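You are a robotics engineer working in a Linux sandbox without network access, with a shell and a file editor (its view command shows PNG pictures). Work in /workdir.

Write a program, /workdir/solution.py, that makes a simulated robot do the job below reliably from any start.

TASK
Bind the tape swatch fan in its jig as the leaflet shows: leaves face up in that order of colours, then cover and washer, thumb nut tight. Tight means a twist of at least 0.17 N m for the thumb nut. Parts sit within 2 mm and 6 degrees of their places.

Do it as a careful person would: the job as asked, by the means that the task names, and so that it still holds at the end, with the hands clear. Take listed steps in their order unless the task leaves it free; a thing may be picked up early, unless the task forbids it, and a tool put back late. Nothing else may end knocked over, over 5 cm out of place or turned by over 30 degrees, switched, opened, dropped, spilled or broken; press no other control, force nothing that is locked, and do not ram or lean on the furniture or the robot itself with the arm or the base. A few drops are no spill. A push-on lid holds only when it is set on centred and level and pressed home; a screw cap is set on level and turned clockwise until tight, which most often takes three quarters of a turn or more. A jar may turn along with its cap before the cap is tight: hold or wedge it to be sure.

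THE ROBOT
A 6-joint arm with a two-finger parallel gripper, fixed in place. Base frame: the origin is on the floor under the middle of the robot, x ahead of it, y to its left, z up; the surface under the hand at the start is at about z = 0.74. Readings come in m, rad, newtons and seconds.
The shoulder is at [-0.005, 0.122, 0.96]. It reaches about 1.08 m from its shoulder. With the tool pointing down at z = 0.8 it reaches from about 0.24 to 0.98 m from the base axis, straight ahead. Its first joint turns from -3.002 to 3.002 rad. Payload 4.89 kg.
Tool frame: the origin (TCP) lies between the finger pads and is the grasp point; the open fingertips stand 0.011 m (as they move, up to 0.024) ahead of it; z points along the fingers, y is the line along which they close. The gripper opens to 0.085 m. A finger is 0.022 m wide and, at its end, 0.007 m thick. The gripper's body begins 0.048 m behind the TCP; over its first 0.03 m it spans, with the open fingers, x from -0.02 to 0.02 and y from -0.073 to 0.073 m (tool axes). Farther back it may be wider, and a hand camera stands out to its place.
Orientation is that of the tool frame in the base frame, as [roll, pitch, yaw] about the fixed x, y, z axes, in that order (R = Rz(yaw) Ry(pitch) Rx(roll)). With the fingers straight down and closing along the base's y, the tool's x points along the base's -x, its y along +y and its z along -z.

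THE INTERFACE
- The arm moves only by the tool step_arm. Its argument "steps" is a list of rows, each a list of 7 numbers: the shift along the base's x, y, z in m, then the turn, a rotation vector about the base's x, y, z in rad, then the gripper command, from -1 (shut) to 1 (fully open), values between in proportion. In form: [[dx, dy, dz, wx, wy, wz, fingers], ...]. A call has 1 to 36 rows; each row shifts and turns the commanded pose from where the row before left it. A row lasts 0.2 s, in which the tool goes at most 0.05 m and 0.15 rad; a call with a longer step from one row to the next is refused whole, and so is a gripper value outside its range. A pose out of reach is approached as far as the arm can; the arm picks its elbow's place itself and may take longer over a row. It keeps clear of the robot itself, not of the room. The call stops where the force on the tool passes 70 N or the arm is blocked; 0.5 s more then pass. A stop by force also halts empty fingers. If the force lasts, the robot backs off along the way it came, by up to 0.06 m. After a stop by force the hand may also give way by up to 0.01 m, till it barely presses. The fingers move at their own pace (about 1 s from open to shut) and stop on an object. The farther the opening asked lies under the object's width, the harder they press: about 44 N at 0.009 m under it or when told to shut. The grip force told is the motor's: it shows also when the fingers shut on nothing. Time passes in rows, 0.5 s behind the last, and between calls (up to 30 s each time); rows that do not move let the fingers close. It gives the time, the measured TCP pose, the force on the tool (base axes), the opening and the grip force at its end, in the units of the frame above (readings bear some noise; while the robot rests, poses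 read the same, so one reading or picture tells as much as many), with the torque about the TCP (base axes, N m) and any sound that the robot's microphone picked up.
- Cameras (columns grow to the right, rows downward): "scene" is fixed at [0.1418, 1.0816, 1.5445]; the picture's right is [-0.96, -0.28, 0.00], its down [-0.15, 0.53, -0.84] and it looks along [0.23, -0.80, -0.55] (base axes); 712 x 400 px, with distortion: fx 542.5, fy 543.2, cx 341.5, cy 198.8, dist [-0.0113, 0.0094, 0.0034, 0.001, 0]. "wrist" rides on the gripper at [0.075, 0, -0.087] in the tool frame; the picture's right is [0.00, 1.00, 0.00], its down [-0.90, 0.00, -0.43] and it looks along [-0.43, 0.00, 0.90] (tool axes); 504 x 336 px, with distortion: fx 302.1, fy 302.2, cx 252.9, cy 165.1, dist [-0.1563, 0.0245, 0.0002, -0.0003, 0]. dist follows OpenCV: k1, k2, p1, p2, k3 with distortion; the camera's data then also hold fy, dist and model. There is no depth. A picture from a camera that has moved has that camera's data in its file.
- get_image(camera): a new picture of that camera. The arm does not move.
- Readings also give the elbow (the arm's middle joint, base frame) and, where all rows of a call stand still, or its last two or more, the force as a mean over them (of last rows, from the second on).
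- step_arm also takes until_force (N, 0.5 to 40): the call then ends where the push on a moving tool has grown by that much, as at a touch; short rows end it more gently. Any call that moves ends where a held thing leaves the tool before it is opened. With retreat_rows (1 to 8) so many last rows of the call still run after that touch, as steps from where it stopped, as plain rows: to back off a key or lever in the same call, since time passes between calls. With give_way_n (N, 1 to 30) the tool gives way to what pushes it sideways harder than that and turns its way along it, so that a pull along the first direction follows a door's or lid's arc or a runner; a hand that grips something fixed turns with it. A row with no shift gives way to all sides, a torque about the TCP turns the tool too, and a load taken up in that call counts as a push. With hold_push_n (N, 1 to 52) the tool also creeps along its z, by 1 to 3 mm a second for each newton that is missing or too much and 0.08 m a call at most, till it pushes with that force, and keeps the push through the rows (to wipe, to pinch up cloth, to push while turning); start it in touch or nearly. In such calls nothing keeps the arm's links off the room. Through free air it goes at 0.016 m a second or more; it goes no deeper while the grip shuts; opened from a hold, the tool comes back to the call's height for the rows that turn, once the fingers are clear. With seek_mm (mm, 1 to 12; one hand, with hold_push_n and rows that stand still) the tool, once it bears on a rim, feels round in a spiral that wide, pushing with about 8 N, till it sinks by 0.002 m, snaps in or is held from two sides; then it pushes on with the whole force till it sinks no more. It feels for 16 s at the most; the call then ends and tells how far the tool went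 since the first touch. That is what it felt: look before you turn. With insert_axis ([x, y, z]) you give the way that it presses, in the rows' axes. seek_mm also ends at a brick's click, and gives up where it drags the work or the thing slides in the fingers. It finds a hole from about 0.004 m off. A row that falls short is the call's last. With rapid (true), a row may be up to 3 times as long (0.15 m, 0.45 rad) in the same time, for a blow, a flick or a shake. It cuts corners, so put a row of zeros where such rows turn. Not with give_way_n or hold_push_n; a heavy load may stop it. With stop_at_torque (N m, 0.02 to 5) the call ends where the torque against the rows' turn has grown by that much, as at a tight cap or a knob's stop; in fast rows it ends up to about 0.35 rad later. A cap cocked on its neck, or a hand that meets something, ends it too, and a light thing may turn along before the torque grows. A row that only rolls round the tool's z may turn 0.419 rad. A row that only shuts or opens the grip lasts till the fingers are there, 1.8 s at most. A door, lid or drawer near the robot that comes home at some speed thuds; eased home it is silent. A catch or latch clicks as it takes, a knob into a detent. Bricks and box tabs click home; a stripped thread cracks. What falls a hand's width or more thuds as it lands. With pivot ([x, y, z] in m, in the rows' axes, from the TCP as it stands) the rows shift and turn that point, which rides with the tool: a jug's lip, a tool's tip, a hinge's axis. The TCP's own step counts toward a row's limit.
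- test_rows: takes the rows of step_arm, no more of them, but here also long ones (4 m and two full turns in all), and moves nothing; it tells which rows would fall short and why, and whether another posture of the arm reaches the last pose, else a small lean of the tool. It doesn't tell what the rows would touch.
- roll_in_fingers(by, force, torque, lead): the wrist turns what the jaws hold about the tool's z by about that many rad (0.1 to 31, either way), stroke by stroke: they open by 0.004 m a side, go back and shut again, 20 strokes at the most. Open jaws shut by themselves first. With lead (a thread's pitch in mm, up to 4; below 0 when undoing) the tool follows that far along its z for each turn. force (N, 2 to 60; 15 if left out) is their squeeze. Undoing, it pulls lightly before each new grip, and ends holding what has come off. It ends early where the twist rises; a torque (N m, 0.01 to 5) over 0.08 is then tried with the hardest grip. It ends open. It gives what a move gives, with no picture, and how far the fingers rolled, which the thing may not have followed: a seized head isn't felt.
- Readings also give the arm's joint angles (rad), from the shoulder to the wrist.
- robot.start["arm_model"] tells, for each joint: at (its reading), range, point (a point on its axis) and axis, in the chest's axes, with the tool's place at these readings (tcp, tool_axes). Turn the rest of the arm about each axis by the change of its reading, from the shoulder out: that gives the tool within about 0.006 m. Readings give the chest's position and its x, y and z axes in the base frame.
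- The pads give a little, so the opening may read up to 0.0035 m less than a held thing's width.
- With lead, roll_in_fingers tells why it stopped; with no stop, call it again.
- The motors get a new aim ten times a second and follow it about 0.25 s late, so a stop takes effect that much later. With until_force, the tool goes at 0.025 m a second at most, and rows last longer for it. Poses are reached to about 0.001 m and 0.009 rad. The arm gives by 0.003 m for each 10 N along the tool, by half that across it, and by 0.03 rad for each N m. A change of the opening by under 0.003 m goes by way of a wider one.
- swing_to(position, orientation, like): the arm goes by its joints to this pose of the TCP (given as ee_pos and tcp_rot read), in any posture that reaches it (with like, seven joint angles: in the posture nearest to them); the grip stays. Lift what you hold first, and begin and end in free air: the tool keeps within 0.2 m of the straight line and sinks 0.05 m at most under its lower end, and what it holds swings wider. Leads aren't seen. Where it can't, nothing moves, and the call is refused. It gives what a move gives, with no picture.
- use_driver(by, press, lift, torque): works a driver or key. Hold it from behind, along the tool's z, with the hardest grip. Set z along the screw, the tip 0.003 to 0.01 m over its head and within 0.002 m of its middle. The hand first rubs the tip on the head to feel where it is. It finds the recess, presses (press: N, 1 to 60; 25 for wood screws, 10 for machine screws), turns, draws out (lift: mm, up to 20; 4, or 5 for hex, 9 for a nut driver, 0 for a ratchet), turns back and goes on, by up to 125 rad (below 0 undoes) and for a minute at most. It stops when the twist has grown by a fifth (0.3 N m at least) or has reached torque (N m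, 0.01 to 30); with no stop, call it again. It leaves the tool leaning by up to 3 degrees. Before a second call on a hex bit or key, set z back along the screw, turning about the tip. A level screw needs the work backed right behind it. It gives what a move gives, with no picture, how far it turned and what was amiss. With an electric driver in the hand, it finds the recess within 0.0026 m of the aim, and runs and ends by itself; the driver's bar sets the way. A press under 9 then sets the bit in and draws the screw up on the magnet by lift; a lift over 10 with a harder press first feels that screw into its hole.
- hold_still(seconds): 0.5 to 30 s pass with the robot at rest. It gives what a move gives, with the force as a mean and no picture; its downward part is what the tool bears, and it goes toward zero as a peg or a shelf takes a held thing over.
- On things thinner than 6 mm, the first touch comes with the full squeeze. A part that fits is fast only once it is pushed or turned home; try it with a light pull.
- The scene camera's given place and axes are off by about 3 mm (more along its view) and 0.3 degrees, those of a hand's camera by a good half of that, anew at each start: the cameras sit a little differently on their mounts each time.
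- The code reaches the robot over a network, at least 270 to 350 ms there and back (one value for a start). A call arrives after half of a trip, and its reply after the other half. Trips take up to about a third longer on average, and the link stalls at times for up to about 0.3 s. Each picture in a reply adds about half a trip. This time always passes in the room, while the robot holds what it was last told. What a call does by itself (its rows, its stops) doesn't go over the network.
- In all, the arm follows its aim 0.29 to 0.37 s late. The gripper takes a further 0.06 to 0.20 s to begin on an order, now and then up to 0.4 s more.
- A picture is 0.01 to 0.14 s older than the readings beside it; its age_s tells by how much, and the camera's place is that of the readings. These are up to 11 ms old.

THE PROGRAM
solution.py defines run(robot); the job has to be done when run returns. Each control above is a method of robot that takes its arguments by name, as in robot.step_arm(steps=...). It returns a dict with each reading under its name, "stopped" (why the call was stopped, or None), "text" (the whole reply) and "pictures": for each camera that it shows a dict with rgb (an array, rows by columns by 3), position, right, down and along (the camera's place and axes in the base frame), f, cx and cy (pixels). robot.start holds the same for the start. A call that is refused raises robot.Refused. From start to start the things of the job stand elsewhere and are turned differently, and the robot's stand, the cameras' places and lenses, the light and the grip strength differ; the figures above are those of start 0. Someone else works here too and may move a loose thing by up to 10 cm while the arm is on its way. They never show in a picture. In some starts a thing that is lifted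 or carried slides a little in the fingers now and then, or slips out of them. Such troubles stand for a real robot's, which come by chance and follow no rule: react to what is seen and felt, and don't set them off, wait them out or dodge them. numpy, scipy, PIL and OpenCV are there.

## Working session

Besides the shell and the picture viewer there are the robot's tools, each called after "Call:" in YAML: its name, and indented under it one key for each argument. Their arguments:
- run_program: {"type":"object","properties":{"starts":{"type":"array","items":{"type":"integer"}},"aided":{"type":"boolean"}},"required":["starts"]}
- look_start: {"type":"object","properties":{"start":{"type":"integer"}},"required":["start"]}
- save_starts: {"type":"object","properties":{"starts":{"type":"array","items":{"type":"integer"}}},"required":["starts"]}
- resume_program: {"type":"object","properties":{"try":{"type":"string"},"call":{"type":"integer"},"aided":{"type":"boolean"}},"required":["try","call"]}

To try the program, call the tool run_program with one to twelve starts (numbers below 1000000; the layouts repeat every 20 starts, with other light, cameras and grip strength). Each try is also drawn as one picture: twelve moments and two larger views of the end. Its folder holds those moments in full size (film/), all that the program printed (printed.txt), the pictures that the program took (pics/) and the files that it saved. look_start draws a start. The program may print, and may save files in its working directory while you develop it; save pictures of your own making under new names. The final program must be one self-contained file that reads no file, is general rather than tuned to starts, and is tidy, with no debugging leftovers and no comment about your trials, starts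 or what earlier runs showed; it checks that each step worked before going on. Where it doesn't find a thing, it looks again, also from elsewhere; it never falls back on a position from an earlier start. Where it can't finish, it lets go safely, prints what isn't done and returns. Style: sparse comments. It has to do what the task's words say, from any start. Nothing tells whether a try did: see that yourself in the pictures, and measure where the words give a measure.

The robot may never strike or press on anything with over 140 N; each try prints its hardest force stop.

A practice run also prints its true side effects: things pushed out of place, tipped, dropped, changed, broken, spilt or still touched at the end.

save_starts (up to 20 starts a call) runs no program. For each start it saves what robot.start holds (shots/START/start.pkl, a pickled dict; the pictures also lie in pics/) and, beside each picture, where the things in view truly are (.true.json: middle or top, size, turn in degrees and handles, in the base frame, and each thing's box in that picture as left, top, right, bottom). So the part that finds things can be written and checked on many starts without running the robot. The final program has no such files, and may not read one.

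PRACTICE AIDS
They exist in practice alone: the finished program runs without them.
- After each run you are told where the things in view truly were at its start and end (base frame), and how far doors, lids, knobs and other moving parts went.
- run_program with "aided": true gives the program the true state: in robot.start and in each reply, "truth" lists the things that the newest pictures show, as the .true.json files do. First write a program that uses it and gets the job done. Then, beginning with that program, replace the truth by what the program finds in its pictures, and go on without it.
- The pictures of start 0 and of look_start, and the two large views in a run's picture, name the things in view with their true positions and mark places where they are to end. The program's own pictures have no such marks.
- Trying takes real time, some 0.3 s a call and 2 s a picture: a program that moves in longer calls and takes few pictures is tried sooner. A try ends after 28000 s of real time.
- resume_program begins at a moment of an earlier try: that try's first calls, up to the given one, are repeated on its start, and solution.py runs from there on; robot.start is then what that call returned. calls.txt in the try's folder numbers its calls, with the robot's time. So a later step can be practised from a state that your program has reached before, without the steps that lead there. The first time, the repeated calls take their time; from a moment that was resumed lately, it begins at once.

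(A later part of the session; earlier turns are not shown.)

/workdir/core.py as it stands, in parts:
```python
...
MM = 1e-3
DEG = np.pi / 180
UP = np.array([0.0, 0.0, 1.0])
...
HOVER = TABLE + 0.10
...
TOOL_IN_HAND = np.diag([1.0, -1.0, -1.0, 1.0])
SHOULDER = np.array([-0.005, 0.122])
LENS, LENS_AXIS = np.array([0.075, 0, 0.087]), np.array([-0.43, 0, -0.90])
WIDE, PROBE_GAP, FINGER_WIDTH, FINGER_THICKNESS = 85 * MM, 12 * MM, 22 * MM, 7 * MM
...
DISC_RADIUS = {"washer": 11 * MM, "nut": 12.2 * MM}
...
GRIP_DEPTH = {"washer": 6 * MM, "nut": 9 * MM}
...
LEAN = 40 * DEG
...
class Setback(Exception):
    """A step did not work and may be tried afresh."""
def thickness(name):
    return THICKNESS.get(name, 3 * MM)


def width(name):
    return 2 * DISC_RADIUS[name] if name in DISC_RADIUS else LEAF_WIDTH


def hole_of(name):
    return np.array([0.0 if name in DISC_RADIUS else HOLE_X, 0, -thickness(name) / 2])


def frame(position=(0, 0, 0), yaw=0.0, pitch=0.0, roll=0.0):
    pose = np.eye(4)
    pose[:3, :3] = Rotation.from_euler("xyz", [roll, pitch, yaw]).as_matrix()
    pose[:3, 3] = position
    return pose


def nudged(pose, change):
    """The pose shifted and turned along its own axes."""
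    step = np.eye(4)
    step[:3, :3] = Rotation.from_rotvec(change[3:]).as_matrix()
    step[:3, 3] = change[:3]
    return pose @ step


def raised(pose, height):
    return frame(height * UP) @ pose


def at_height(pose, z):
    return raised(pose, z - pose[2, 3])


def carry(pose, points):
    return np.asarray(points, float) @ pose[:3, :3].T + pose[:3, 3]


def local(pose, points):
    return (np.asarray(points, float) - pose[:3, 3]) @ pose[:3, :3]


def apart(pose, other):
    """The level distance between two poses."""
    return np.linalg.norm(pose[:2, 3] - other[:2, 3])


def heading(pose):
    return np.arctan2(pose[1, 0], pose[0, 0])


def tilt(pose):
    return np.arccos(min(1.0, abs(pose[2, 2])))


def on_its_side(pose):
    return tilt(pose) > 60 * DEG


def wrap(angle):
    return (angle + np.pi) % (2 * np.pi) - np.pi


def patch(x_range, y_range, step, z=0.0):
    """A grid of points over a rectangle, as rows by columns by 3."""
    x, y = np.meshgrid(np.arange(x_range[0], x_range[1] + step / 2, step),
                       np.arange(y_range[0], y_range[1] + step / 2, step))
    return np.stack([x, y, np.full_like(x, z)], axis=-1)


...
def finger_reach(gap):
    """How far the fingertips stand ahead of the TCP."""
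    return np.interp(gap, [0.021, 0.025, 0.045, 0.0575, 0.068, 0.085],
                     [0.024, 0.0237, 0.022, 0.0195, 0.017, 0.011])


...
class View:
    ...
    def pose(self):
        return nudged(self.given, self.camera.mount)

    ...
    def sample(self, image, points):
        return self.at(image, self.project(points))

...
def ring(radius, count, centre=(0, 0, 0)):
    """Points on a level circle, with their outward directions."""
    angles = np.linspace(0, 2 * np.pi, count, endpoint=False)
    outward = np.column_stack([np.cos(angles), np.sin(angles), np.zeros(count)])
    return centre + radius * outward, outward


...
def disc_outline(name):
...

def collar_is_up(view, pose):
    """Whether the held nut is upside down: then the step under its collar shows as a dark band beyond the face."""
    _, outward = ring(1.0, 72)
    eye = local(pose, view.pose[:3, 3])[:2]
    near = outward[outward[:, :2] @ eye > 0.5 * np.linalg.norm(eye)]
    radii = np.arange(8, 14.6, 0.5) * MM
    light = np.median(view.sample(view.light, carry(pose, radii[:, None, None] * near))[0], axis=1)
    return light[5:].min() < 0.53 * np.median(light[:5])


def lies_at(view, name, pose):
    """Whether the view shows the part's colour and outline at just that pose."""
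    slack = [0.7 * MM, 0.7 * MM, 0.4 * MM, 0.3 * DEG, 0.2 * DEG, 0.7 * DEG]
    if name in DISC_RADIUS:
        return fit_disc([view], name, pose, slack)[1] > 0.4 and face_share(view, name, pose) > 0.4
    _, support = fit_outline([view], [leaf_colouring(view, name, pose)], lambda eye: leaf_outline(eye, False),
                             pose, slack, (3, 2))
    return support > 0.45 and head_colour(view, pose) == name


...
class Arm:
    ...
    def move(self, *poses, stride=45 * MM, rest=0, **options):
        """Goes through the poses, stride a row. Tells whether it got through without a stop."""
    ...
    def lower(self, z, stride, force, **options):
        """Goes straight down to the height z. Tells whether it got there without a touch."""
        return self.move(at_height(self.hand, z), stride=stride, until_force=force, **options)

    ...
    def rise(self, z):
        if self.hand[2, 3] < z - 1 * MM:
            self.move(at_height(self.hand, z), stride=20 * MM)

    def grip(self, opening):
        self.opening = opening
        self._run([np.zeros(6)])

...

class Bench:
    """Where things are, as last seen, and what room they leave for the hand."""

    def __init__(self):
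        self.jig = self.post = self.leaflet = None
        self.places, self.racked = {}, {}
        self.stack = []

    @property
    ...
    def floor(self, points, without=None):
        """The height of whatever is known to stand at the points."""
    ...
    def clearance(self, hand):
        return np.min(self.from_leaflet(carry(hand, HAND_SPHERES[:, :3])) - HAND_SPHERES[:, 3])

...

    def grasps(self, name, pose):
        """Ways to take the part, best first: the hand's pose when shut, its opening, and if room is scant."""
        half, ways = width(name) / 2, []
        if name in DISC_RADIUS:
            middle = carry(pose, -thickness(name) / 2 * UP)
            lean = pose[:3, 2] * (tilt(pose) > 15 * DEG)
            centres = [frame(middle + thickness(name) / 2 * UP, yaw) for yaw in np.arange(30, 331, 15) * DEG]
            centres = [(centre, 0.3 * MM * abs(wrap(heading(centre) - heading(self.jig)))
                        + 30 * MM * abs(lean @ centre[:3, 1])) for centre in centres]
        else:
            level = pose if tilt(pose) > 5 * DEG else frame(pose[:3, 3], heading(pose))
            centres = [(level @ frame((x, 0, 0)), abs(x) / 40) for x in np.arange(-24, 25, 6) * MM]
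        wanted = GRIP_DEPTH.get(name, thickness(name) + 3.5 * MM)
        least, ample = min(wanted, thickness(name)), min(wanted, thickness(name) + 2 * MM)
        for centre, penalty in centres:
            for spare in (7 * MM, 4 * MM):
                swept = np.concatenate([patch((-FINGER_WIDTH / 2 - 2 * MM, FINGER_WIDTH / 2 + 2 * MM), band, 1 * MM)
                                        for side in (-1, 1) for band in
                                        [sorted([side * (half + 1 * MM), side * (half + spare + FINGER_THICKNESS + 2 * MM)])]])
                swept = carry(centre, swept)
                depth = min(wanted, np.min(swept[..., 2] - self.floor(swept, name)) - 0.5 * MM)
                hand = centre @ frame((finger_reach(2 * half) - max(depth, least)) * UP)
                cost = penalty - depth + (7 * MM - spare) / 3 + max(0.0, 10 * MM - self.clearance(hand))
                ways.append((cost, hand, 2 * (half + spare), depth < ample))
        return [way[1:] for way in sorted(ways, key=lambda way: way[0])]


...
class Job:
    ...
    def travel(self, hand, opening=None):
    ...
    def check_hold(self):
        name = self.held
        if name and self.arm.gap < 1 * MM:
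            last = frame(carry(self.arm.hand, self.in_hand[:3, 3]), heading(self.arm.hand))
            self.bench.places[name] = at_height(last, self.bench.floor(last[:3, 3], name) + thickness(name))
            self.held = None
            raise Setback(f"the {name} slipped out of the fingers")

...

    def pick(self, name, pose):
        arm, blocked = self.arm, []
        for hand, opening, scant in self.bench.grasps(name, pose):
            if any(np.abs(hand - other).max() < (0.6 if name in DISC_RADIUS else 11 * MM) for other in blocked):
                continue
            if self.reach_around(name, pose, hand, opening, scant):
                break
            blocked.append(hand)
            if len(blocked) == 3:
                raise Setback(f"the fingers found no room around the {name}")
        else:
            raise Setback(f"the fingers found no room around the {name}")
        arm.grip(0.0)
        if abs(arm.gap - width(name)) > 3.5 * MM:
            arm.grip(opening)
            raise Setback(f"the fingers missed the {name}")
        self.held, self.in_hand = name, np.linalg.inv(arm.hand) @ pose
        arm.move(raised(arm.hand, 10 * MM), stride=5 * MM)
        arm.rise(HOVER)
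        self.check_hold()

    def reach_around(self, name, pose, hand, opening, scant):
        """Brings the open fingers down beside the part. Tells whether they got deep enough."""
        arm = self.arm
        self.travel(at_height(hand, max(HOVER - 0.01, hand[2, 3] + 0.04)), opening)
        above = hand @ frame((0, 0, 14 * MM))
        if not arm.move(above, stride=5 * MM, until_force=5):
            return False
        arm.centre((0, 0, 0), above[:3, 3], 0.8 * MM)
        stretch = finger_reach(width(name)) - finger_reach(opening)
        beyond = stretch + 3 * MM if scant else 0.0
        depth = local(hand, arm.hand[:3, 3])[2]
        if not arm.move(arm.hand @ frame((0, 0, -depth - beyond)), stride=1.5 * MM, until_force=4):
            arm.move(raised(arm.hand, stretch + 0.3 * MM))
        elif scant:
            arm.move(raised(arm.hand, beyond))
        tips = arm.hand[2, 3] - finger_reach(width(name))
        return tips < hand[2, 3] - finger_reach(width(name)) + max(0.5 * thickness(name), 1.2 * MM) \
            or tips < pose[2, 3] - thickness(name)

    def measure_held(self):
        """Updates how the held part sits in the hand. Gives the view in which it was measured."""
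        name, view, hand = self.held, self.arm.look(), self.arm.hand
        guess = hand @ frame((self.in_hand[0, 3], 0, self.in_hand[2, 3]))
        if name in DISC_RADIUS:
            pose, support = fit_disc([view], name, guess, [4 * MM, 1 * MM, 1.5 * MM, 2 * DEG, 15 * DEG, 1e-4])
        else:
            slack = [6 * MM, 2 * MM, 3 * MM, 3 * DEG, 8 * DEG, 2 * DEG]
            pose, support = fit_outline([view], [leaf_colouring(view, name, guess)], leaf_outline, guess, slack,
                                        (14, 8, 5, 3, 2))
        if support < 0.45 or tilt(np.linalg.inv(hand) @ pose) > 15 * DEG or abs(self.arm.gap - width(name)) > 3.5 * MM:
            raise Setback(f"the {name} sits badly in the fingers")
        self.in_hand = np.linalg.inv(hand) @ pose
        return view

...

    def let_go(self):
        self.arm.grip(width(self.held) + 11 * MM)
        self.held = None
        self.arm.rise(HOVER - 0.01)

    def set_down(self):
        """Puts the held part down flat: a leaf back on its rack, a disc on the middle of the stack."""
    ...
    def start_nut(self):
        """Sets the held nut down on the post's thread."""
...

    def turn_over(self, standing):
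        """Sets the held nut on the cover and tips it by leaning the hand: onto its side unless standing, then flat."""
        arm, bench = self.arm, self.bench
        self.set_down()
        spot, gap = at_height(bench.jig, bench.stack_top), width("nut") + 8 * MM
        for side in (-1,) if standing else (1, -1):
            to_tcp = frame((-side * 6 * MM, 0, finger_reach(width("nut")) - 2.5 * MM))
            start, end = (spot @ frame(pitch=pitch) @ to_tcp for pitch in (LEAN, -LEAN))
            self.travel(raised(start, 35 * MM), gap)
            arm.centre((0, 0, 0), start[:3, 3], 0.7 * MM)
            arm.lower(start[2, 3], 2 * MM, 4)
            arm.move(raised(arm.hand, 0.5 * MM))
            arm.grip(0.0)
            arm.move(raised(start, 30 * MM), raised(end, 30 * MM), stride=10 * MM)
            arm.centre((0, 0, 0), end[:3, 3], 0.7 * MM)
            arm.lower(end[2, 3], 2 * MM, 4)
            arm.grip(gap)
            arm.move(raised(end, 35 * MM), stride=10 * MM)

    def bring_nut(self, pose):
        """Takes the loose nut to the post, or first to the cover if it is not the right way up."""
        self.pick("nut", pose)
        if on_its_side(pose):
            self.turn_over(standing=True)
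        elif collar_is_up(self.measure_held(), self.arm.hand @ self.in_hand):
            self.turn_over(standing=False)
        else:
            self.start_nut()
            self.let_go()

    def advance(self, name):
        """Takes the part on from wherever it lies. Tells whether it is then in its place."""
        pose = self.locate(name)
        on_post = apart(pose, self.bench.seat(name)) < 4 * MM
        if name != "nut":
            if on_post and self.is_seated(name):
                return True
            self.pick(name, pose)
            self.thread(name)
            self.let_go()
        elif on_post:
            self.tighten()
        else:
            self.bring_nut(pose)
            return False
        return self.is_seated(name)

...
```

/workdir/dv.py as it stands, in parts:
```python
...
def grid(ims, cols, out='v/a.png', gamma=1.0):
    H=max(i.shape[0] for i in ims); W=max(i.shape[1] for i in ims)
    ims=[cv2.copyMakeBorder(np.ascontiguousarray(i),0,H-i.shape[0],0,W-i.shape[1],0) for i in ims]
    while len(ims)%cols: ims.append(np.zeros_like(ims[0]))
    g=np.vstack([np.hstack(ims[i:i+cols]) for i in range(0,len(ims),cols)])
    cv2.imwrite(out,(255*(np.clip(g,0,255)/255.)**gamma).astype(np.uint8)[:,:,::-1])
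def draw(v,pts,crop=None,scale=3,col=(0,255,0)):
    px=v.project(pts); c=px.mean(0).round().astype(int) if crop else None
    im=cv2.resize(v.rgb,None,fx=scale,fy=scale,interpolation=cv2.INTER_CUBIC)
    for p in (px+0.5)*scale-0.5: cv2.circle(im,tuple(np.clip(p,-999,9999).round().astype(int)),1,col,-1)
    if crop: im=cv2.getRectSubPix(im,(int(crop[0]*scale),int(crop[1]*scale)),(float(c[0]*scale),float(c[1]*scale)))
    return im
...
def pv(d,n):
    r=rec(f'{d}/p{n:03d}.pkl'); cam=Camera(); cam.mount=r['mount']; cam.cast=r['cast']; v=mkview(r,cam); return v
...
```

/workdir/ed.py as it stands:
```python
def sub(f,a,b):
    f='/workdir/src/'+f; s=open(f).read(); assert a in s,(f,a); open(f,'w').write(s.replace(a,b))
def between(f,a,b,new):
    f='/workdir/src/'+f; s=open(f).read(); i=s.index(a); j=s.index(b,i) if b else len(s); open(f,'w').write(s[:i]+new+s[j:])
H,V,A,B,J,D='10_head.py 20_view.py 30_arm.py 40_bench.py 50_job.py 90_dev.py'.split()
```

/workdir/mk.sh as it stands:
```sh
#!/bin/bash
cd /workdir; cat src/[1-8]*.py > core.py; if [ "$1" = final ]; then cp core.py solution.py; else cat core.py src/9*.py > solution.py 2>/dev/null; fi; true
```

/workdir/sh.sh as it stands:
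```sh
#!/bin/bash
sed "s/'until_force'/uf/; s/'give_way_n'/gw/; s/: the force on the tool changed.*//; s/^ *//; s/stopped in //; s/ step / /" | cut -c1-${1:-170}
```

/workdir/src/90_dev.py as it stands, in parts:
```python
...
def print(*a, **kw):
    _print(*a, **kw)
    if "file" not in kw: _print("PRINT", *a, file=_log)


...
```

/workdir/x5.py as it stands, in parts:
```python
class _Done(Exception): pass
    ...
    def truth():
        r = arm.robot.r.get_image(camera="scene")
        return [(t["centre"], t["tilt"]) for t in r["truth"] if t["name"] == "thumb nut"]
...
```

```bash
cd /workdir; sed -n '607,700p' runs/023_start23/log.txt | ./sh.sh 170 | grep -v "n1  " | head -80; echo; for d in runs/018* runs/019* runs/021* runs/023*; do awk '/> mount nut/{f=1} f&&/< measure_held/{printf "%s ", $(NF-1)}' $d/log.txt; done; echo; grep -B12 "nut slipped" runs/023_start37/log.txt | ./sh.sh 150
```

```text
#341 t731.8 n7  (458.5,-54.4,835.1 y103.7 p0.2 r-0.2) F[1.1, 0.1, -0.8] T[0.04, 0.0, -0.05] gap23.9  
#343 t736.3 n11  (458.5,-54.4,835.0 y103.7 p0.2 r-0.2) F[-0.3, -0.1, -0.7] T[-0.02, 0.01, 0.01] gap34.2  
> mount nut
> locate nut
> inspect nut (458.9,-54.9,752.0 y103.7 p0.0 r0.0)
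#345 t740.6 n3  (457.7,-93.8,839.0 y90.2 p-0.2 r0.3) F[0.5, -0.4, -0.5] T[0.01, 0.0, -0.04] gap79.8  
#346 picture 50
< fit_part view50 nut = [(458.7,-53.7,752.4 y-60.3 p-8.3 r0.9), 0.6741] 
#347 t743.4 n3  (408.2,-92.8,841.0 y90.2 p-0.3 r0.1) F[0.4, -0.6, 0.5] T[0.0, 0.01, 0.01] gap85.4  
#348 picture 51
< fit_loose nut [(458.7,-53.7,753.7 y0.2 p-4.0 r-5.1), 0.7407] [([0.458, -0.055, 0.746], -62.0, 0)]
< inspect = (458.7,-53.7,753.7 y0.2 p-4.0 r-5.1) 
< locate = (458.7,-53.7,753.7 y0.2 p-4.0 r-5.1) 
> bring_nut (458.7,-53.7,753.7 y0.2 p-4.0 r-5.1)
> pick nut (458.7,-53.7,753.7 y0.2 p-4.0 r-5.1)
> reach_around nut (458.7,-53.7,753.7 y0.2 p-4.0 r-5.1) (459.1,-54.3,768.4 y90.0 p0.0 r0.0) 0.0384 False
#349 t747.8 n3  (458.4,-53.8,830.9 y90.2 p0.3 r0.0) F[0.3, -0.6, 0.5] T[-0.01, 0.01, -0.02] gap38.8  
#350 t750.7 n10 {uf: 5} (460.2,-54.5,781.1 y89.7 p0.0 r-0.3) F[-0.2, -0.2, -0.4] T[-0.02, 0.02, 0.02] gap38.8  
#353 t755.4 n9 {uf: 4} (460.1,-54.5,774.6 y89.7 p0.0 r-0.3) F[0.3, -0.4, -0.1] T[0.02, -0.01, 0.01] gap38.8 STOP row 8
< reach_around = False 
> reach_around nut (458.7,-53.7,753.7 y0.2 p-4.0 r-5.1) (459.1,-54.3,768.4 y45.0 p0.0 r0.0) 0.0384 False
#355 t758.0 n3  (460.1,-53.5,831.3 y89.7 p-0.1 r0.1) F[-0.4, 0.3, 0.0] T[0.01, 0.01, 0.01] gap38.8  
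#356 t760.6 n8  (459.4,-54.5,829.9 y45.0 p0.0 r-0.0) F[-0.9, 0.2, -0.7] T[0.03, 0.0, 0.0] gap38.8  
#357 t763.5 n10 {uf: 5} (459.9,-53.7,782.5 y45.0 p0.1 r-0.0) F[-0.1, 0.9, -0.4] T[0.01, 0.01, 0.04] gap38.8  
#359 t767.1 n10 {uf: 4} (458.9,-54.0,774.6 y45.0 p0.1 r-0.1) F[-0.7, 0.4, 0.9] T[-0.02, -0.03, -0.01] gap38.8 STOP row 8
< reach_around = False 
> reach_around nut (458.7,-53.7,753.7 y0.2 p-4.0 r-5.1) (459.1,-54.3,768.4 y-165.0 p0.0 r0.0) 0.0384 False
#361 t769.8 n3  (458.7,-54.2,829.2 y45.0 p0.0 r-0.1) F[0.1, 0.1, 0.7] T[0.0, 0.02, 0.02] gap38.8  
#362 t775.1 n22  (458.7,-54.5,830.7 y-165.0 p0.1 r-0.2) F[0.3, 0.9, -0.7] T[0.0, 0.01, 0.02] gap38.8  
#363 t778.0 n10 {uf: 5} (458.4,-55.1,783.0 y-165.1 p0.1 r-0.2) F[1.0, 0.6, -0.5] T[0.01, -0.01, 0.0] gap38.8  
#365 t781.6 n10 {uf: 4} (458.3,-54.8,774.6 y-165.1 p0.1 r-0.2) F[0.4, 0.2, 0.7] T[-0.02, 0.01, 0.03] gap38.8 STOP row 8
< reach_around = False 
PRINT Trying again: the fingers found no room around the nut.
> locate nut
> inspect nut (458.7,-53.7,753.7 y0.2 p-4.0 r-5.1)
#367 t784.5 n3  (457.5,-53.1,829.6 y-165.1 p-0.3 r-0.0) F[-0.1, -0.3, 0.4] T[0.0, -0.01, 0.0] gap38.8  
#368 t788.6 n16  (460.4,-95.3,839.9 y90.1 p-0.1 r0.1) F[0.3, -0.2, -0.2] T[0.0, 0.04, -0.03] gap85.1  
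#369 picture 52
< fit_part view52 nut = [(459.0,-53.7,753.7 y-60.1 p-6.9 r0.2), 0.6902] 
#370 t791.8 n3  (410.4,-96.8,841.8 y90.1 p-0.1 r0.0) F[1.2, 0.2, 0.6] T[-0.02, -0.01, 0.01] gap85.1  
#371 picture 53
< fit_loose nut [(458.9,-53.8,753.4 y-121.1 p-2.1 r4.6), 0.7375] [([0.458, -0.055, 0.746], -62.0, 0)]
< inspect = (458.9,-53.8,753.4 y-121.1 p-2.1 r4.6) 
< locate = (458.9,-53.8,753.4 y-121.1 p-2.1 r4.6) 
> bring_nut (458.9,-53.8,753.4 y-121.1 p-2.1 r4.6)
> pick nut (458.9,-53.8,753.4 y-121.1 p-2.1 r4.6)
> reach_around nut (458.9,-53.8,753.4 y-121.1 p-2.1 r4.6) (459.2,-54.3,768.1 y90.0 p0.0 r0.0) 0.0384 False
#372 t796.0 n3  (459.2,-52.9,828.6 y90.1 p0.4 r0.0) F[0.6, 0.1, 0.2] T[0.0, -0.01, 0.0] gap38.8  
#373 t798.9 n10 {uf: 5} (459.2,-53.2,782.7 y89.6 p-0.1 r0.2) F[0.7, 0.3, -0.2] T[0.0, -0.01, -0.03] gap38.8  
#376 t803.7 n10 {uf: 4} (460.9,-55.0,774.5 y89.6 p-0.1 r0.3) F[0.3, -1.0, 0.9] T[0.01, -0.01, 0.0] gap38.8 STOP row 9
< reach_around = False 
> reach_around nut (458.9,-53.8,753.4 y-121.1 p-2.1 r4.6) (459.2,-54.3,768.1 y45.0 p0.0 r0.0) 0.0384 False
#378 t806.4 n3  (460.0,-55.0,831.3 y89.6 p-0.1 r0.2) F[0.3, -0.5, -0.3] T[-0.02, -0.01, 0.0] gap38.8  
#379 t808.7 n7  (458.6,-53.7,829.9 y45.1 p-0.1 r-0.1) F[0.0, -0.7, 0.1] T[-0.02, 0.0, -0.02] gap38.8  
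#380 t811.6 n10 {uf: 5} (459.6,-55.4,780.8 y45.2 p-0.1 r0.0) F[0.0, 0.5, -0.2] T[0.01, 0.02, 0.0] gap38.8  
#382 t815.4 n9 {uf: 4} (460.1,-54.1,769.5 y45.2 p-0.1 r-0.1) F[-0.8, 0.3, -1.6] T[0.01, -0.01, -0.02] gap38.8  
< reach_around = True 
#384 t818.5 n3  (460.0,-53.9,778.1 y45.2 p-0.1 r-0.1) F[0.3, -0.3, 0.0] T[0.0, -0.01, 0.04] gap24.4  
#385 t820.2 n4  (459.9,-54.8,839.8 y45.2 p-0.1 r0.0) F[0.0, 0.2, -1.2] T[0.02, -0.03, 0.02] gap24.4  
> measure_held
#386 picture 54
< fit_disc nut 1 [(459.0,-55.6,822.9 y45.2 p2.3 r0.4), 0.8327]
< measure_held = view54 (-1.2,0.1,-16.9 y0.0 p2.4 r0.4)
> turn_over
> set_down
#387 t823.2 n8  (557.3,-143.2,840.2 y89.8 p0.3 r-0.4) F[0.1, -0.2, 0.3] T[-0.01, 0.02, 0.02] gap24.4  
#388 t829.8 n28 {uf: 4} (558.4,-142.1,788.5 y89.8 p0.3 r-0.4) F[-0.2, -0.1, 0.6] T[0.0, 0.0, 0.03] gap24.4 STOP row 28
> let_go
#390 t832.9 n3  (557.2,-142.5,829.4 y89.8 p0.3 r-0.4) F[0.5, 0.0, 0.3] T[0.03, -0.02, -0.03] gap35.3  
#391 t835.2 n7  (558.4,-134.0,813.6 y90.0 p40.0 r0.3) F[0.7, 0.0, 0.9] T[-0.02, 0.0, 0.01] gap32.3  
#393 t840.7 n18 {uf: 4} (559.9,-134.2,784.0 y90.0 p40.0 r0.3) F[0.4, 0.8, 1.1] T[0.0, 0.01, 0.02] gap32.3 STOP row 18
#396 t847.3 n14  (557.1,-163.8,801.0 y90.2 p-40.0 r-0.1) F[-0.4, 0.7, -0.9] T[-0.01, 0.01, 0.0] gap24.2  

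p4.7 p3.6 p3.7 p3.5 p1.3 p3.0 p2.1 p2.5 p1.5 p0.8 p3.0 p4.0 p3.2 p4.3 p-6.9 p4.0 p2.3 p4.7 p3.6 p-7.5 p3.1 p2.6 p-6.4 p3.0 p-6.8 p2.8 p2.5 p-7.3 p3.1 p2.4 p-6.9 p3.3 p1.7 p-7.5 p3.3 p3.2 p-6.7 p4.4 p2.1 p3.4 p3.7 p-6.9 p3.2 p-7.4 p3.1 p-7.3 p3.3 p3.7 p3.4 p2.8 p-6.5 p3.5 p4.5 p2.7 p3.2 p-4.7 p-6.0 p3.2 
#213 t476.7 n11 {uf: 4} (609.6,-170.8,765.9 y45.0 p-0.2 r0.0) F[-0.4, 0.2, -0.6] T[-0.03, -0.03, 0.01] gap38.4  
< reach_around = True 
#214 t478.3 n1  (609.6,-170.8,766.1 y45.0 p-0.2 r0.0) F[0.0, -0.4, 1.1] T[0.0, 0.04, 0.0] gap24.6  
#215 t479.8 n3  (609.2,-170.5,775.8 y45.0 p-0.2 r0.0) F[-0.4, 0.5, -0.3] T[-0.03, 0.03, 0.01] gap24.6  
#216 t481.6 n4  (608.9,-172.0,841.3 y45.0 p-0.2 r0.0) F[-0.3, 0.3, -0.1] T[0.0, 0.01, -0.01] gap24.6  
> measure_held
#217 picture 40
< fit_disc nut 1 [(608.6,-171.2,828.0 y45.0 p-4.8 r0.3), 0.7612]
< measure_held = view40 (0.3,0.7,-13.3 y-0.0 p-4.7 r0.3)
> turn_over
> set_down
#218 t484.9 n8  (708.9,-95.3,838.0 y89.5 p-0.1 r0.1) F[-0.1, 1.2, 0.2] T[-0.02, -0.01, 0.01] gap0.0 STOP row 8: the held thing left the tool; the comm
PRINT Trying again: the nut slipped out of the fingers.
```

```bash
cd /workdir; cat > t19.py <<'E'
from t10 import *
ims=[]; R={0:[],180:[]}
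for d in sorted(glob.glob('runs/01[89]_*')+glob.glob('runs/02[0-3]_*')):
    L=open(d+'/log.txt').read()
    for m in re.finditer(r'> measure_held\n.*picture (\d+)\n.*fit_disc nut 1 \[\((.*),(.*),(.*) y(.*) p(.*) r(.*)\), (.*)\]',L):
        v=pv(d,int(m[1])); p=frame(np.array([float(m[k]) for k in (2,3,4)])*MM,*[float(m[k])*DEG for k in (5,6,7)])
        t=v.truth.get('nut',{}).get('tilt')
        if t is None or 8<t<172: continue
        _, outward = ring(1.0, 72); eye = local(p, v.pose[:3, 3])
        near = outward[outward[:, :2] @ eye[:2] > 0.5 * np.linalg.norm(eye[:2])]
        radii = np.arange(8, 16.6, 0.5) * MM
        light = np.median(v.sample(v.light, carry(p, radii[:, None, None] * near))[0], axis=1)
        r=light[5:14].min()/np.median(light[:5]); r2=np.min(light[5:14]/np.minimum(np.median(light[:5]),light[14:].max()))
        R[180*(t>90)].append((round(float(r),2),round(float(r2),2)))
        if (t<90 and r<0.68) or (t>90 and r>0.38):
            print(d[-10:],m[1],t,(100*light/np.median(light[:5])).round().astype(int))
            ims.append(draw(v,carry(p,np.vstack([disc_outline('nut')(eye)[0]])),crop=(70,70),scale=4))
print(sorted(R[0])); print(sorted(R[180]))
grid(ims,4,gamma=0.8)
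E
./mk.sh; python3 t19.py
```

```text
23_start23 54 0 [101  99 100 101  98  92  85  71  55  46  56  68  73  75  75  75  76  79]
23_start29 22 180 [103 100  98  94 100 102  99  89  67  47  46  59  65  94 105 115 112 111]
23_start34 29 180 [100  97  99 107 111 104  88  75  56  41  39  39  46  54  67  92 106 111]
[(0.46, 0.58), (0.69, 0.69), (0.69, 0.69), (0.7, 0.7), (0.73, 0.88), (0.74, 0.74), (0.77, 0.77), (0.77, 0.77), (0.8, 0.96), (0.83, 0.83), (0.83, 0.83), (0.83, 0.83), (0.84, 0.84), (0.86, 0.86), (0.86, 0.86), (0.86, 0.86), (0.87, 0.87), (0.89, 0.89), (0.89, 0.92), (0.91, 0.91), (0.91, 0.91), (0.91, 0.95), (0.92, 0.92), (0.93, 0.93), (0.93, 0.93), (0.94, 0.94), (0.94, 0.94), (0.94, 0.94), (0.94, 0.94), (0.94, 0.94), (0.94, 0.94), (0.95, 0.95), (0.95, 0.95), (0.95, 0.95), (0.96, 0.96), (0.96, 0.96), (0.96, 0.96), (0.97, 0.97), (0.97, 0.97), (0.97, 0.97), (0.97, 0.97), (0.97, 0.97), (0.98, 0.98), (0.98, 0.98), (0.98, 0.98), (0.99, 0.99), (0.99, 0.99), (0.99, 0.99), (0.99, 0.99), (1.01, 1.01), (1.01, 1.01), (1.01, 1.01), (1.02, 1.02), (1.04, 1.04), (1.06, 1.06), (1.07, 1.07), (1.09, 1.09), (1.24, 1.24)]
[(0.16, 0.18), (0.16, 0.19), (0.17, 0.17), (0.18, 0.18), (0.18, 0.19), (0.19, 0.19), (0.19, 0.23), (0.2, 0.2), (0.22, 0.26), (0.23, 0.23), (0.26, 0.26), (0.26, 0.26), (0.26, 0.27), (0.3, 0.3), (0.35, 0.35), (0.39, 0.39), (0.46, 0.46)]
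```

View /workdir/v/a.png

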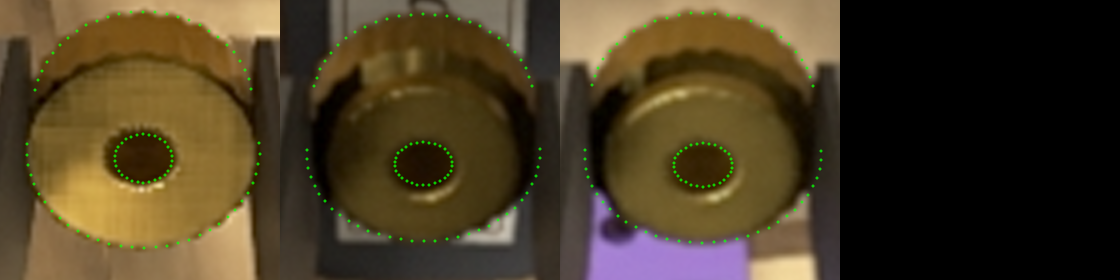

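```bash
cd /workdir; cat > t20.py <<'E'
from t10 import *
C=[]
for d in sorted(glob.glob('runs/01[89]_*')+glob.glob('runs/02[0-3]_*')):
    L=open(d+'/log.txt').read()
    for m in re.finditer(r'> measure_held\n.*picture (\d+)\n.*fit_disc nut 1 \[\((.*),(.*),(.*) y(.*) p(.*) r(.*)\), (.*)\]',L):
        v=pv(d,int(m[1])); p=frame(np.array([float(m[k]) for k in (2,3,4)])*MM,*[float(m[k])*DEG for k in (5,6,7)])
        t=v.truth.get('nut',{}).get('tilt')
        if t is None or 12<t<168: continue
        C.append((v,p,t>90))
def rep(name,f):
    a=np.sort([f(v,p) for v,p,u in C if not u]); b=np.sort([f(v,p) for v,p,u in C if u])
    print(name,'upright',a[:3],a[-3:],'down',b[:3],b[-3:])
def polar(v,p,radii,angs,z=0):
    o=np.column_stack([np.cos(angs*DEG),np.sin(angs*DEG),0*angs])
    return v.sample(v.light,carry(p,np.asarray(radii)[:,None,None]*MM*o-z*MM*UP))[0]
for r in (10.5,11,11.5):
  for lo,hi in ((50,80),(60,100),(80,110),(30,110)):
    angs=np.r_[np.arange(lo,hi,3.),-np.arange(lo,hi,3.)]
    rep(f'side r{r} {lo}-{hi}',lambda v,p:(lambda l:np.median(l[1]/l[0]))(polar(v,p,[8,r],angs)))
for z in (2,3):
  angs=np.arange(-100,101,3.)
  rep(f'step z{z}',lambda v,p:np.median(polar(v,p,[11,11.5],angs,z).mean(0)/polar(v,p,[8],angs)[0]))
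def edge(v,p):
    l=np.log(polar(v,p,np.arange(8.5,11.1,0.5),np.arange(0,360,5.))+3); return np.median(np.abs(l[2:]-l[:-2]).max(0))
rep('edge',edge)
E
python3 t20.py
```

```text
side r10.5 50-80 upright [0.64 0.67 0.69] [0.93 0.93 0.94] down [0.15 0.17 0.17] [0.29 0.3  0.34]
side r10.5 60-100 upright [0.64 0.65 0.68] [0.91 0.91 0.93] down [0.08 0.09 0.13] [0.19 0.19 0.21]
side r10.5 80-110 upright [0.66 0.7  0.71] [0.93 0.93 0.93] down [0.08 0.11 0.12] [0.21 0.22 0.23]
side r10.5 30-110 upright [0.79 0.79 0.8 ] [0.92 0.93 0.93] down [0.18 0.19 0.22] [0.28 0.28 0.29]
side r11 50-80 upright [0.6  0.61 0.64] [0.9  0.92 0.92] down [0.06 0.06 0.09] [0.13 0.14 0.15]
side r11 60-100 upright [0.61 0.63 0.66] [0.89 0.9  0.92] down [0.06 0.07 0.1 ] [0.19 0.19 0.2 ]
side r11 80-110 upright [0.64 0.66 0.67] [0.92 0.93 0.93] down [0.1  0.1  0.12] [0.29 0.37 0.39]
side r11 30-110 upright [0.74 0.75 0.77] [0.92 0.92 0.93] down [0.1  0.1  0.14] [0.25 0.29 0.29]
side r11.5 50-80 upright [0.53 0.53 0.56] [0.81 0.82 0.84] down [0.05 0.06 0.06] [0.11 0.12 0.12]
side r11.5 60-100 upright [0.54 0.56 0.57] [0.82 0.82 0.84] down [0.14 0.17 0.17] [0.4  0.4  0.42]
side r11.5 80-110 upright [0.57 0.58 0.58] [0.83 0.86 0.89] down [0.21 0.3  0.33] [0.62 0.7  0.73]
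side r11.5 30-110 upright [0.64 0.66 0.66] [0.86 0.86 0.89] down [0.14 0.18 0.19] [0.37 0.37 0.39]
step z2 upright [0.61 0.63 0.7 ] [0.96 0.99 1.38] down [0.09 0.09 0.16] [0.22 0.23 0.24]
step z3 upright [0.58 0.67 0.68] [1.02 1.25 1.66] down [0.08 0.08 0.13] [0.2  0.21 0.24]
edge upright [0.05 0.06 0.06] [0.18 0.18 0.2 ] down [0.37 0.49 0.5 ] [0.92 0.92 0.94]
```

```bash
cd /workdir; cat > e9.py <<'E'
from ed import *
between(V,'def collar_is_up(','def lies_at','''def collar_is_up(view, pose):
    """Whether the held nut is upside down: then the step round its collar mirrors the dark fingers."""
    _, outward = ring(1.0, 120)
    sides = outward[(outward[:, 0] > -0.2) & (outward[:, 0] < 0.65)]
    face, rim = (view.sample(view.light, carry(pose, radius * sides[None]))[0] for radius in (8 * MM, 10.8 * MM))
    return np.median(rim / face) < 0.38


''')
sub(H,'''SHOULDER = np.array([-0.005, 0.122])
''','''SHOULDER, FIRST_AXIS = np.array([-0.005, 0.122]), np.array([0.06, 0.0, 0.0])
NEAREST_UPRIGHT, WRIST_HEIGHT = 0.288, 0.26
''')
sub(B,'''class Bench:''','''def kept_off_base(pose):
    """The pose leaned outward as far as keeps the wrist above it clear of the robot's base."""
    outward = (pose[:3, 3] - FIRST_AXIS) * [1, 1, 0]
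    distance = np.linalg.norm(outward)
    lean = max(0.0, NEAREST_UPRIGHT - distance) / WRIST_HEIGHT
    return nudged(pose, np.r_[0, 0, 0, lean * np.cross(UP, outward / distance) @ pose[:3, :3]])


class Bench:''')
between(B,'    def grasps(',None,'''    def holds(self, name, pose):
        """Where the fingers may take the part: frames on its top face, each with a penalty."""
        if name not in DISC_RADIUS:
            level = pose if tilt(pose) > 5 * DEG else frame(pose[:3, 3], heading(pose))
            return [(kept_off_base(level @ frame((x, 0, 0))), abs(x) / 40) for x in np.arange(-24, 25, 6) * MM]
        top = carry(pose, hole_of(name)) + thickness(name) / 2 * UP
        axis = pose[:3, 2] * (tilt(pose) > 15 * DEG)
        centres = [kept_off_base(frame(top, yaw)) for yaw in np.arange(30, 331, 15) * DEG]
        return [(centre, 0.3 * MM * abs(wrap(heading(centre) - heading(self.jig)))
                 + 30 * MM * (abs(axis @ centre[:3, 1]) + abs(centre[2, 1]) + max(0.0, -centre[2, 0])))
                for centre in centres]

    def grasps(self, name, pose):
        """Ways to take the part, best first: the hand's pose when shut, its opening, and if room is scant."""
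        half, ways = width(name) / 2, []
        wanted = GRIP_DEPTH.get(name, thickness(name) + 3.5 * MM)
        least, ample = min(wanted, thickness(name)), min(wanted, thickness(name) + 2 * MM)
        for centre, penalty in self.holds(name, pose):
            for spare in (7 * MM, 4 * MM):
                finger = patch((-FINGER_WIDTH / 2 - 2 * MM, FINGER_WIDTH / 2 + 2 * MM),
                               (half + 1 * MM, half + spare + FINGER_THICKNESS + 2 * MM), 1 * MM)
                swept = carry(centre, np.concatenate([finger, -finger]))
                depth = min(wanted, np.min(swept[..., 2] - self.floor(swept, name)) - 0.5 * MM)
                hand = centre @ frame((finger_reach(2 * half) - max(depth, least)) * UP)
                cost = penalty - depth + (7 * MM - spare) / 3 + max(0.0, 10 * MM - self.clearance(hand))
                ways.append((cost, hand, 2 * (half + spare), depth < ample))
        return [way[1:] for way in sorted(ways, key=lambda way: way[0])]
''')
between(J,'    def pick(','    def reach_around','''    def pick(self, name, pose):
        blocked = []
        for hand, opening, scant in self.bench.grasps(name, pose):
            if any(abs(hand[:3, 1] @ other[:3, 1]) > 0.93 and apart(hand, other) < 11 * MM for other in blocked):
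                continue
            if self.reach_around(name, pose, hand, opening, scant):
                break
            blocked.append(hand)
        else:
            raise Setback(f"the fingers found no room around the {name}")
        self.clasp(name, pose)
        self.arm.move(raised(self.arm.hand, 10 * MM), stride=5 * MM)
        self.arm.rise(HOVER)
        self.check_hold()

    def clasp(self, name, pose):
        arm, opening = self.arm, self.arm.opening
        arm.grip(0.0)
        if abs(arm.gap - width(name)) > 3.5 * MM:
            arm.grip(opening)
            raise Setback(f"the fingers missed the {name}")
        self.held, self.in_hand = name, np.linalg.inv(arm.hand) @ pose

''')
between(J,'    def turn_over(','    def advance','''    def turn_over(self, standing):
        """Sets the held nut on the cover and tips it by leaning the hand: onto its side unless standing, then flat."""
        arm, bench = self.arm, self.bench
        self.set_down()
        spot = at_height(bench.jig, bench.stack_top)
        for side in (-1,) if standing else (1, -1):
            to_tcp = frame((-side * 6 * MM, 0, finger_reach(width("nut")) - 2.5 * MM))
            start, end = (spot @ frame(pitch=pitch) @ to_tcp for pitch in (LEAN, -LEAN))
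            self.travel(raised(start, 35 * MM), width("nut") + 8 * MM)
            arm.centre((0, 0, 0), start[:3, 3], 0.7 * MM)
            arm.lower(start[2, 3], 2 * MM, 4)
            arm.move(raised(arm.hand, 0.5 * MM))
            self.clasp("nut", bench.places["nut"])
            arm.move(raised(start, 30 * MM), raised(end, 30 * MM), stride=10 * MM)
            self.check_hold()
            arm.centre((0, 0, 0), end[:3, 3], 0.7 * MM)
            arm.lower(end[2, 3], 2 * MM, 4)
            self.let_go(8 * MM)
            arm.rise(end[2, 3] + 35 * MM)

    def bring_nut(self, pose):
        """Takes the loose nut to the post, or first to the cover if it is not held level and the right way up."""
        self.pick("nut", pose)
        if on_its_side(pose):
            self.turn_over(standing=True)
        elif tilt(pose) > 20 * DEG or tilt(self.arm.hand) > 2 * DEG:
            self.set_down()
        elif collar_is_up(self.measure_held(), self.arm.hand @ self.in_hand):
            self.turn_over(standing=False)
        else:
            self.start_nut()
            self.let_go()

''')
sub(J,'''    def let_go(self):
        self.arm.grip(width(self.held) + 11 * MM)''','''    def let_go(self, spare=11 * MM):
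        self.arm.grip(width(self.held) + spare)''')
sub(J,'''        if support < 0.45 or tilt(np.linalg.inv(hand) @ pose) > 15 * DEG or abs(self.arm.gap - width(name)) > 3.5 * MM:
''','''        askew = tilt(np.linalg.inv(hand) @ pose) > (10 if name == "nut" else 15) * DEG
        if support < 0.45 or askew or abs(self.arm.gap - width(name)) > 3.5 * MM:
''')
E
python3 e9.py; ./mk.sh; cat > t21.py <<'E'
exec(open('t20.py').read().split('def rep')[0])
print([collar_is_up(v,p)==u for v,p,u in C].count(False),len(C))
b=Bench(); b.__dict__.update(rec('runs/023_start20/state_nut.pkl')['bench'])
for xy in ((0.327,-0.025),(0.26,0.0),(0.3,0.2),(0.22,-0.15)):
    for h,o,s in b.grasps('nut',frame((*xy,0.7525)))[:3]: print(xy,h[:3,3]*1e3,Rotation.from_matrix(h[:3,:3]).as_euler('xyz',degrees=True),o,s)
E
python3 t21.py; grep -n "PRINT" runs/020_start23/log.txt | cut -c1-120 | sed -n '5,22p'
```

```text
0 75
(0.327, -0.025) [328.12 -25.1  767.2 ] [  -0.41   -4.35 -179.98] 0.0384 False
(0.327, -0.025) [328.12 -25.1  767.2 ] [  0.73  -4.31 164.97] 0.0384 False
(0.327, -0.025) [328.12 -25.1  767.2 ] [  1.83  -3.97 149.94] 0.0384 False
(0.26, 0.0) [264.9    0.   766.41] [  0.   -19.39 180.  ] 0.0384 True
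(0.26, 0.0) [264.9    0.   766.41] [  0.   -19.39 180.  ] 0.0324 True
(0.26, 0.0) [264.9    0.   766.41] [  5.21 -18.71 164.14] 0.0384 True
(0.3, 0.2) [300.   200.   767.25] [ 0.  0. 90.] 0.0384 False
(0.3, 0.2) [300.   200.   767.25] [ 0.  0. 75.] 0.0384 False
(0.3, 0.2) [300.   200.   767.25] [  0.   0. 105.] 0.0384 False
(0.22, -0.15) [ 222.81 -152.63  766.73] [  0.5  -15.13 134.93] 0.0384 True
(0.22, -0.15) [ 222.81 -152.63  766.73] [  0.5  -15.13 134.93] 0.0324 True
(0.22, -0.15) [ 222.81 -152.63  766.73] [ -3.52 -14.73 150.46] 0.0384 True
246:PRINT dropped nut [ 0.53 -0.17] -> [([0.462, -0.181, 0.746], -164.0, 0)]
275:PRINT dropped washer [ 0.56 -0.23] -> [([0.557, -0.276, 0.741], 62.0, 0)]
305:PRINT setback the fingers missed the washer
326:PRINT setback the fingers missed the washer
359:PRINT setback the fingers missed the washer
381:PRINT setback the fingers missed the washer
408:PRINT dropped red [ 0.46 -0.02] -> [([0.458, -0.016, 0.755], -89.0, 1)]
432:PRINT dropped red [ 0.48 -0.14] -> [([0.49, -0.131, 0.749], -91.0, 18)]
469:PRINT setback the fingers found no room around the red
503:PRINT setback the fingers found no room around the red
533:PRINT setback the fingers found no room around the red
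534:PRINT The swatch fan is bound.
536:PRINT clock 503.4 real 575 calls 267 pictures 47
```

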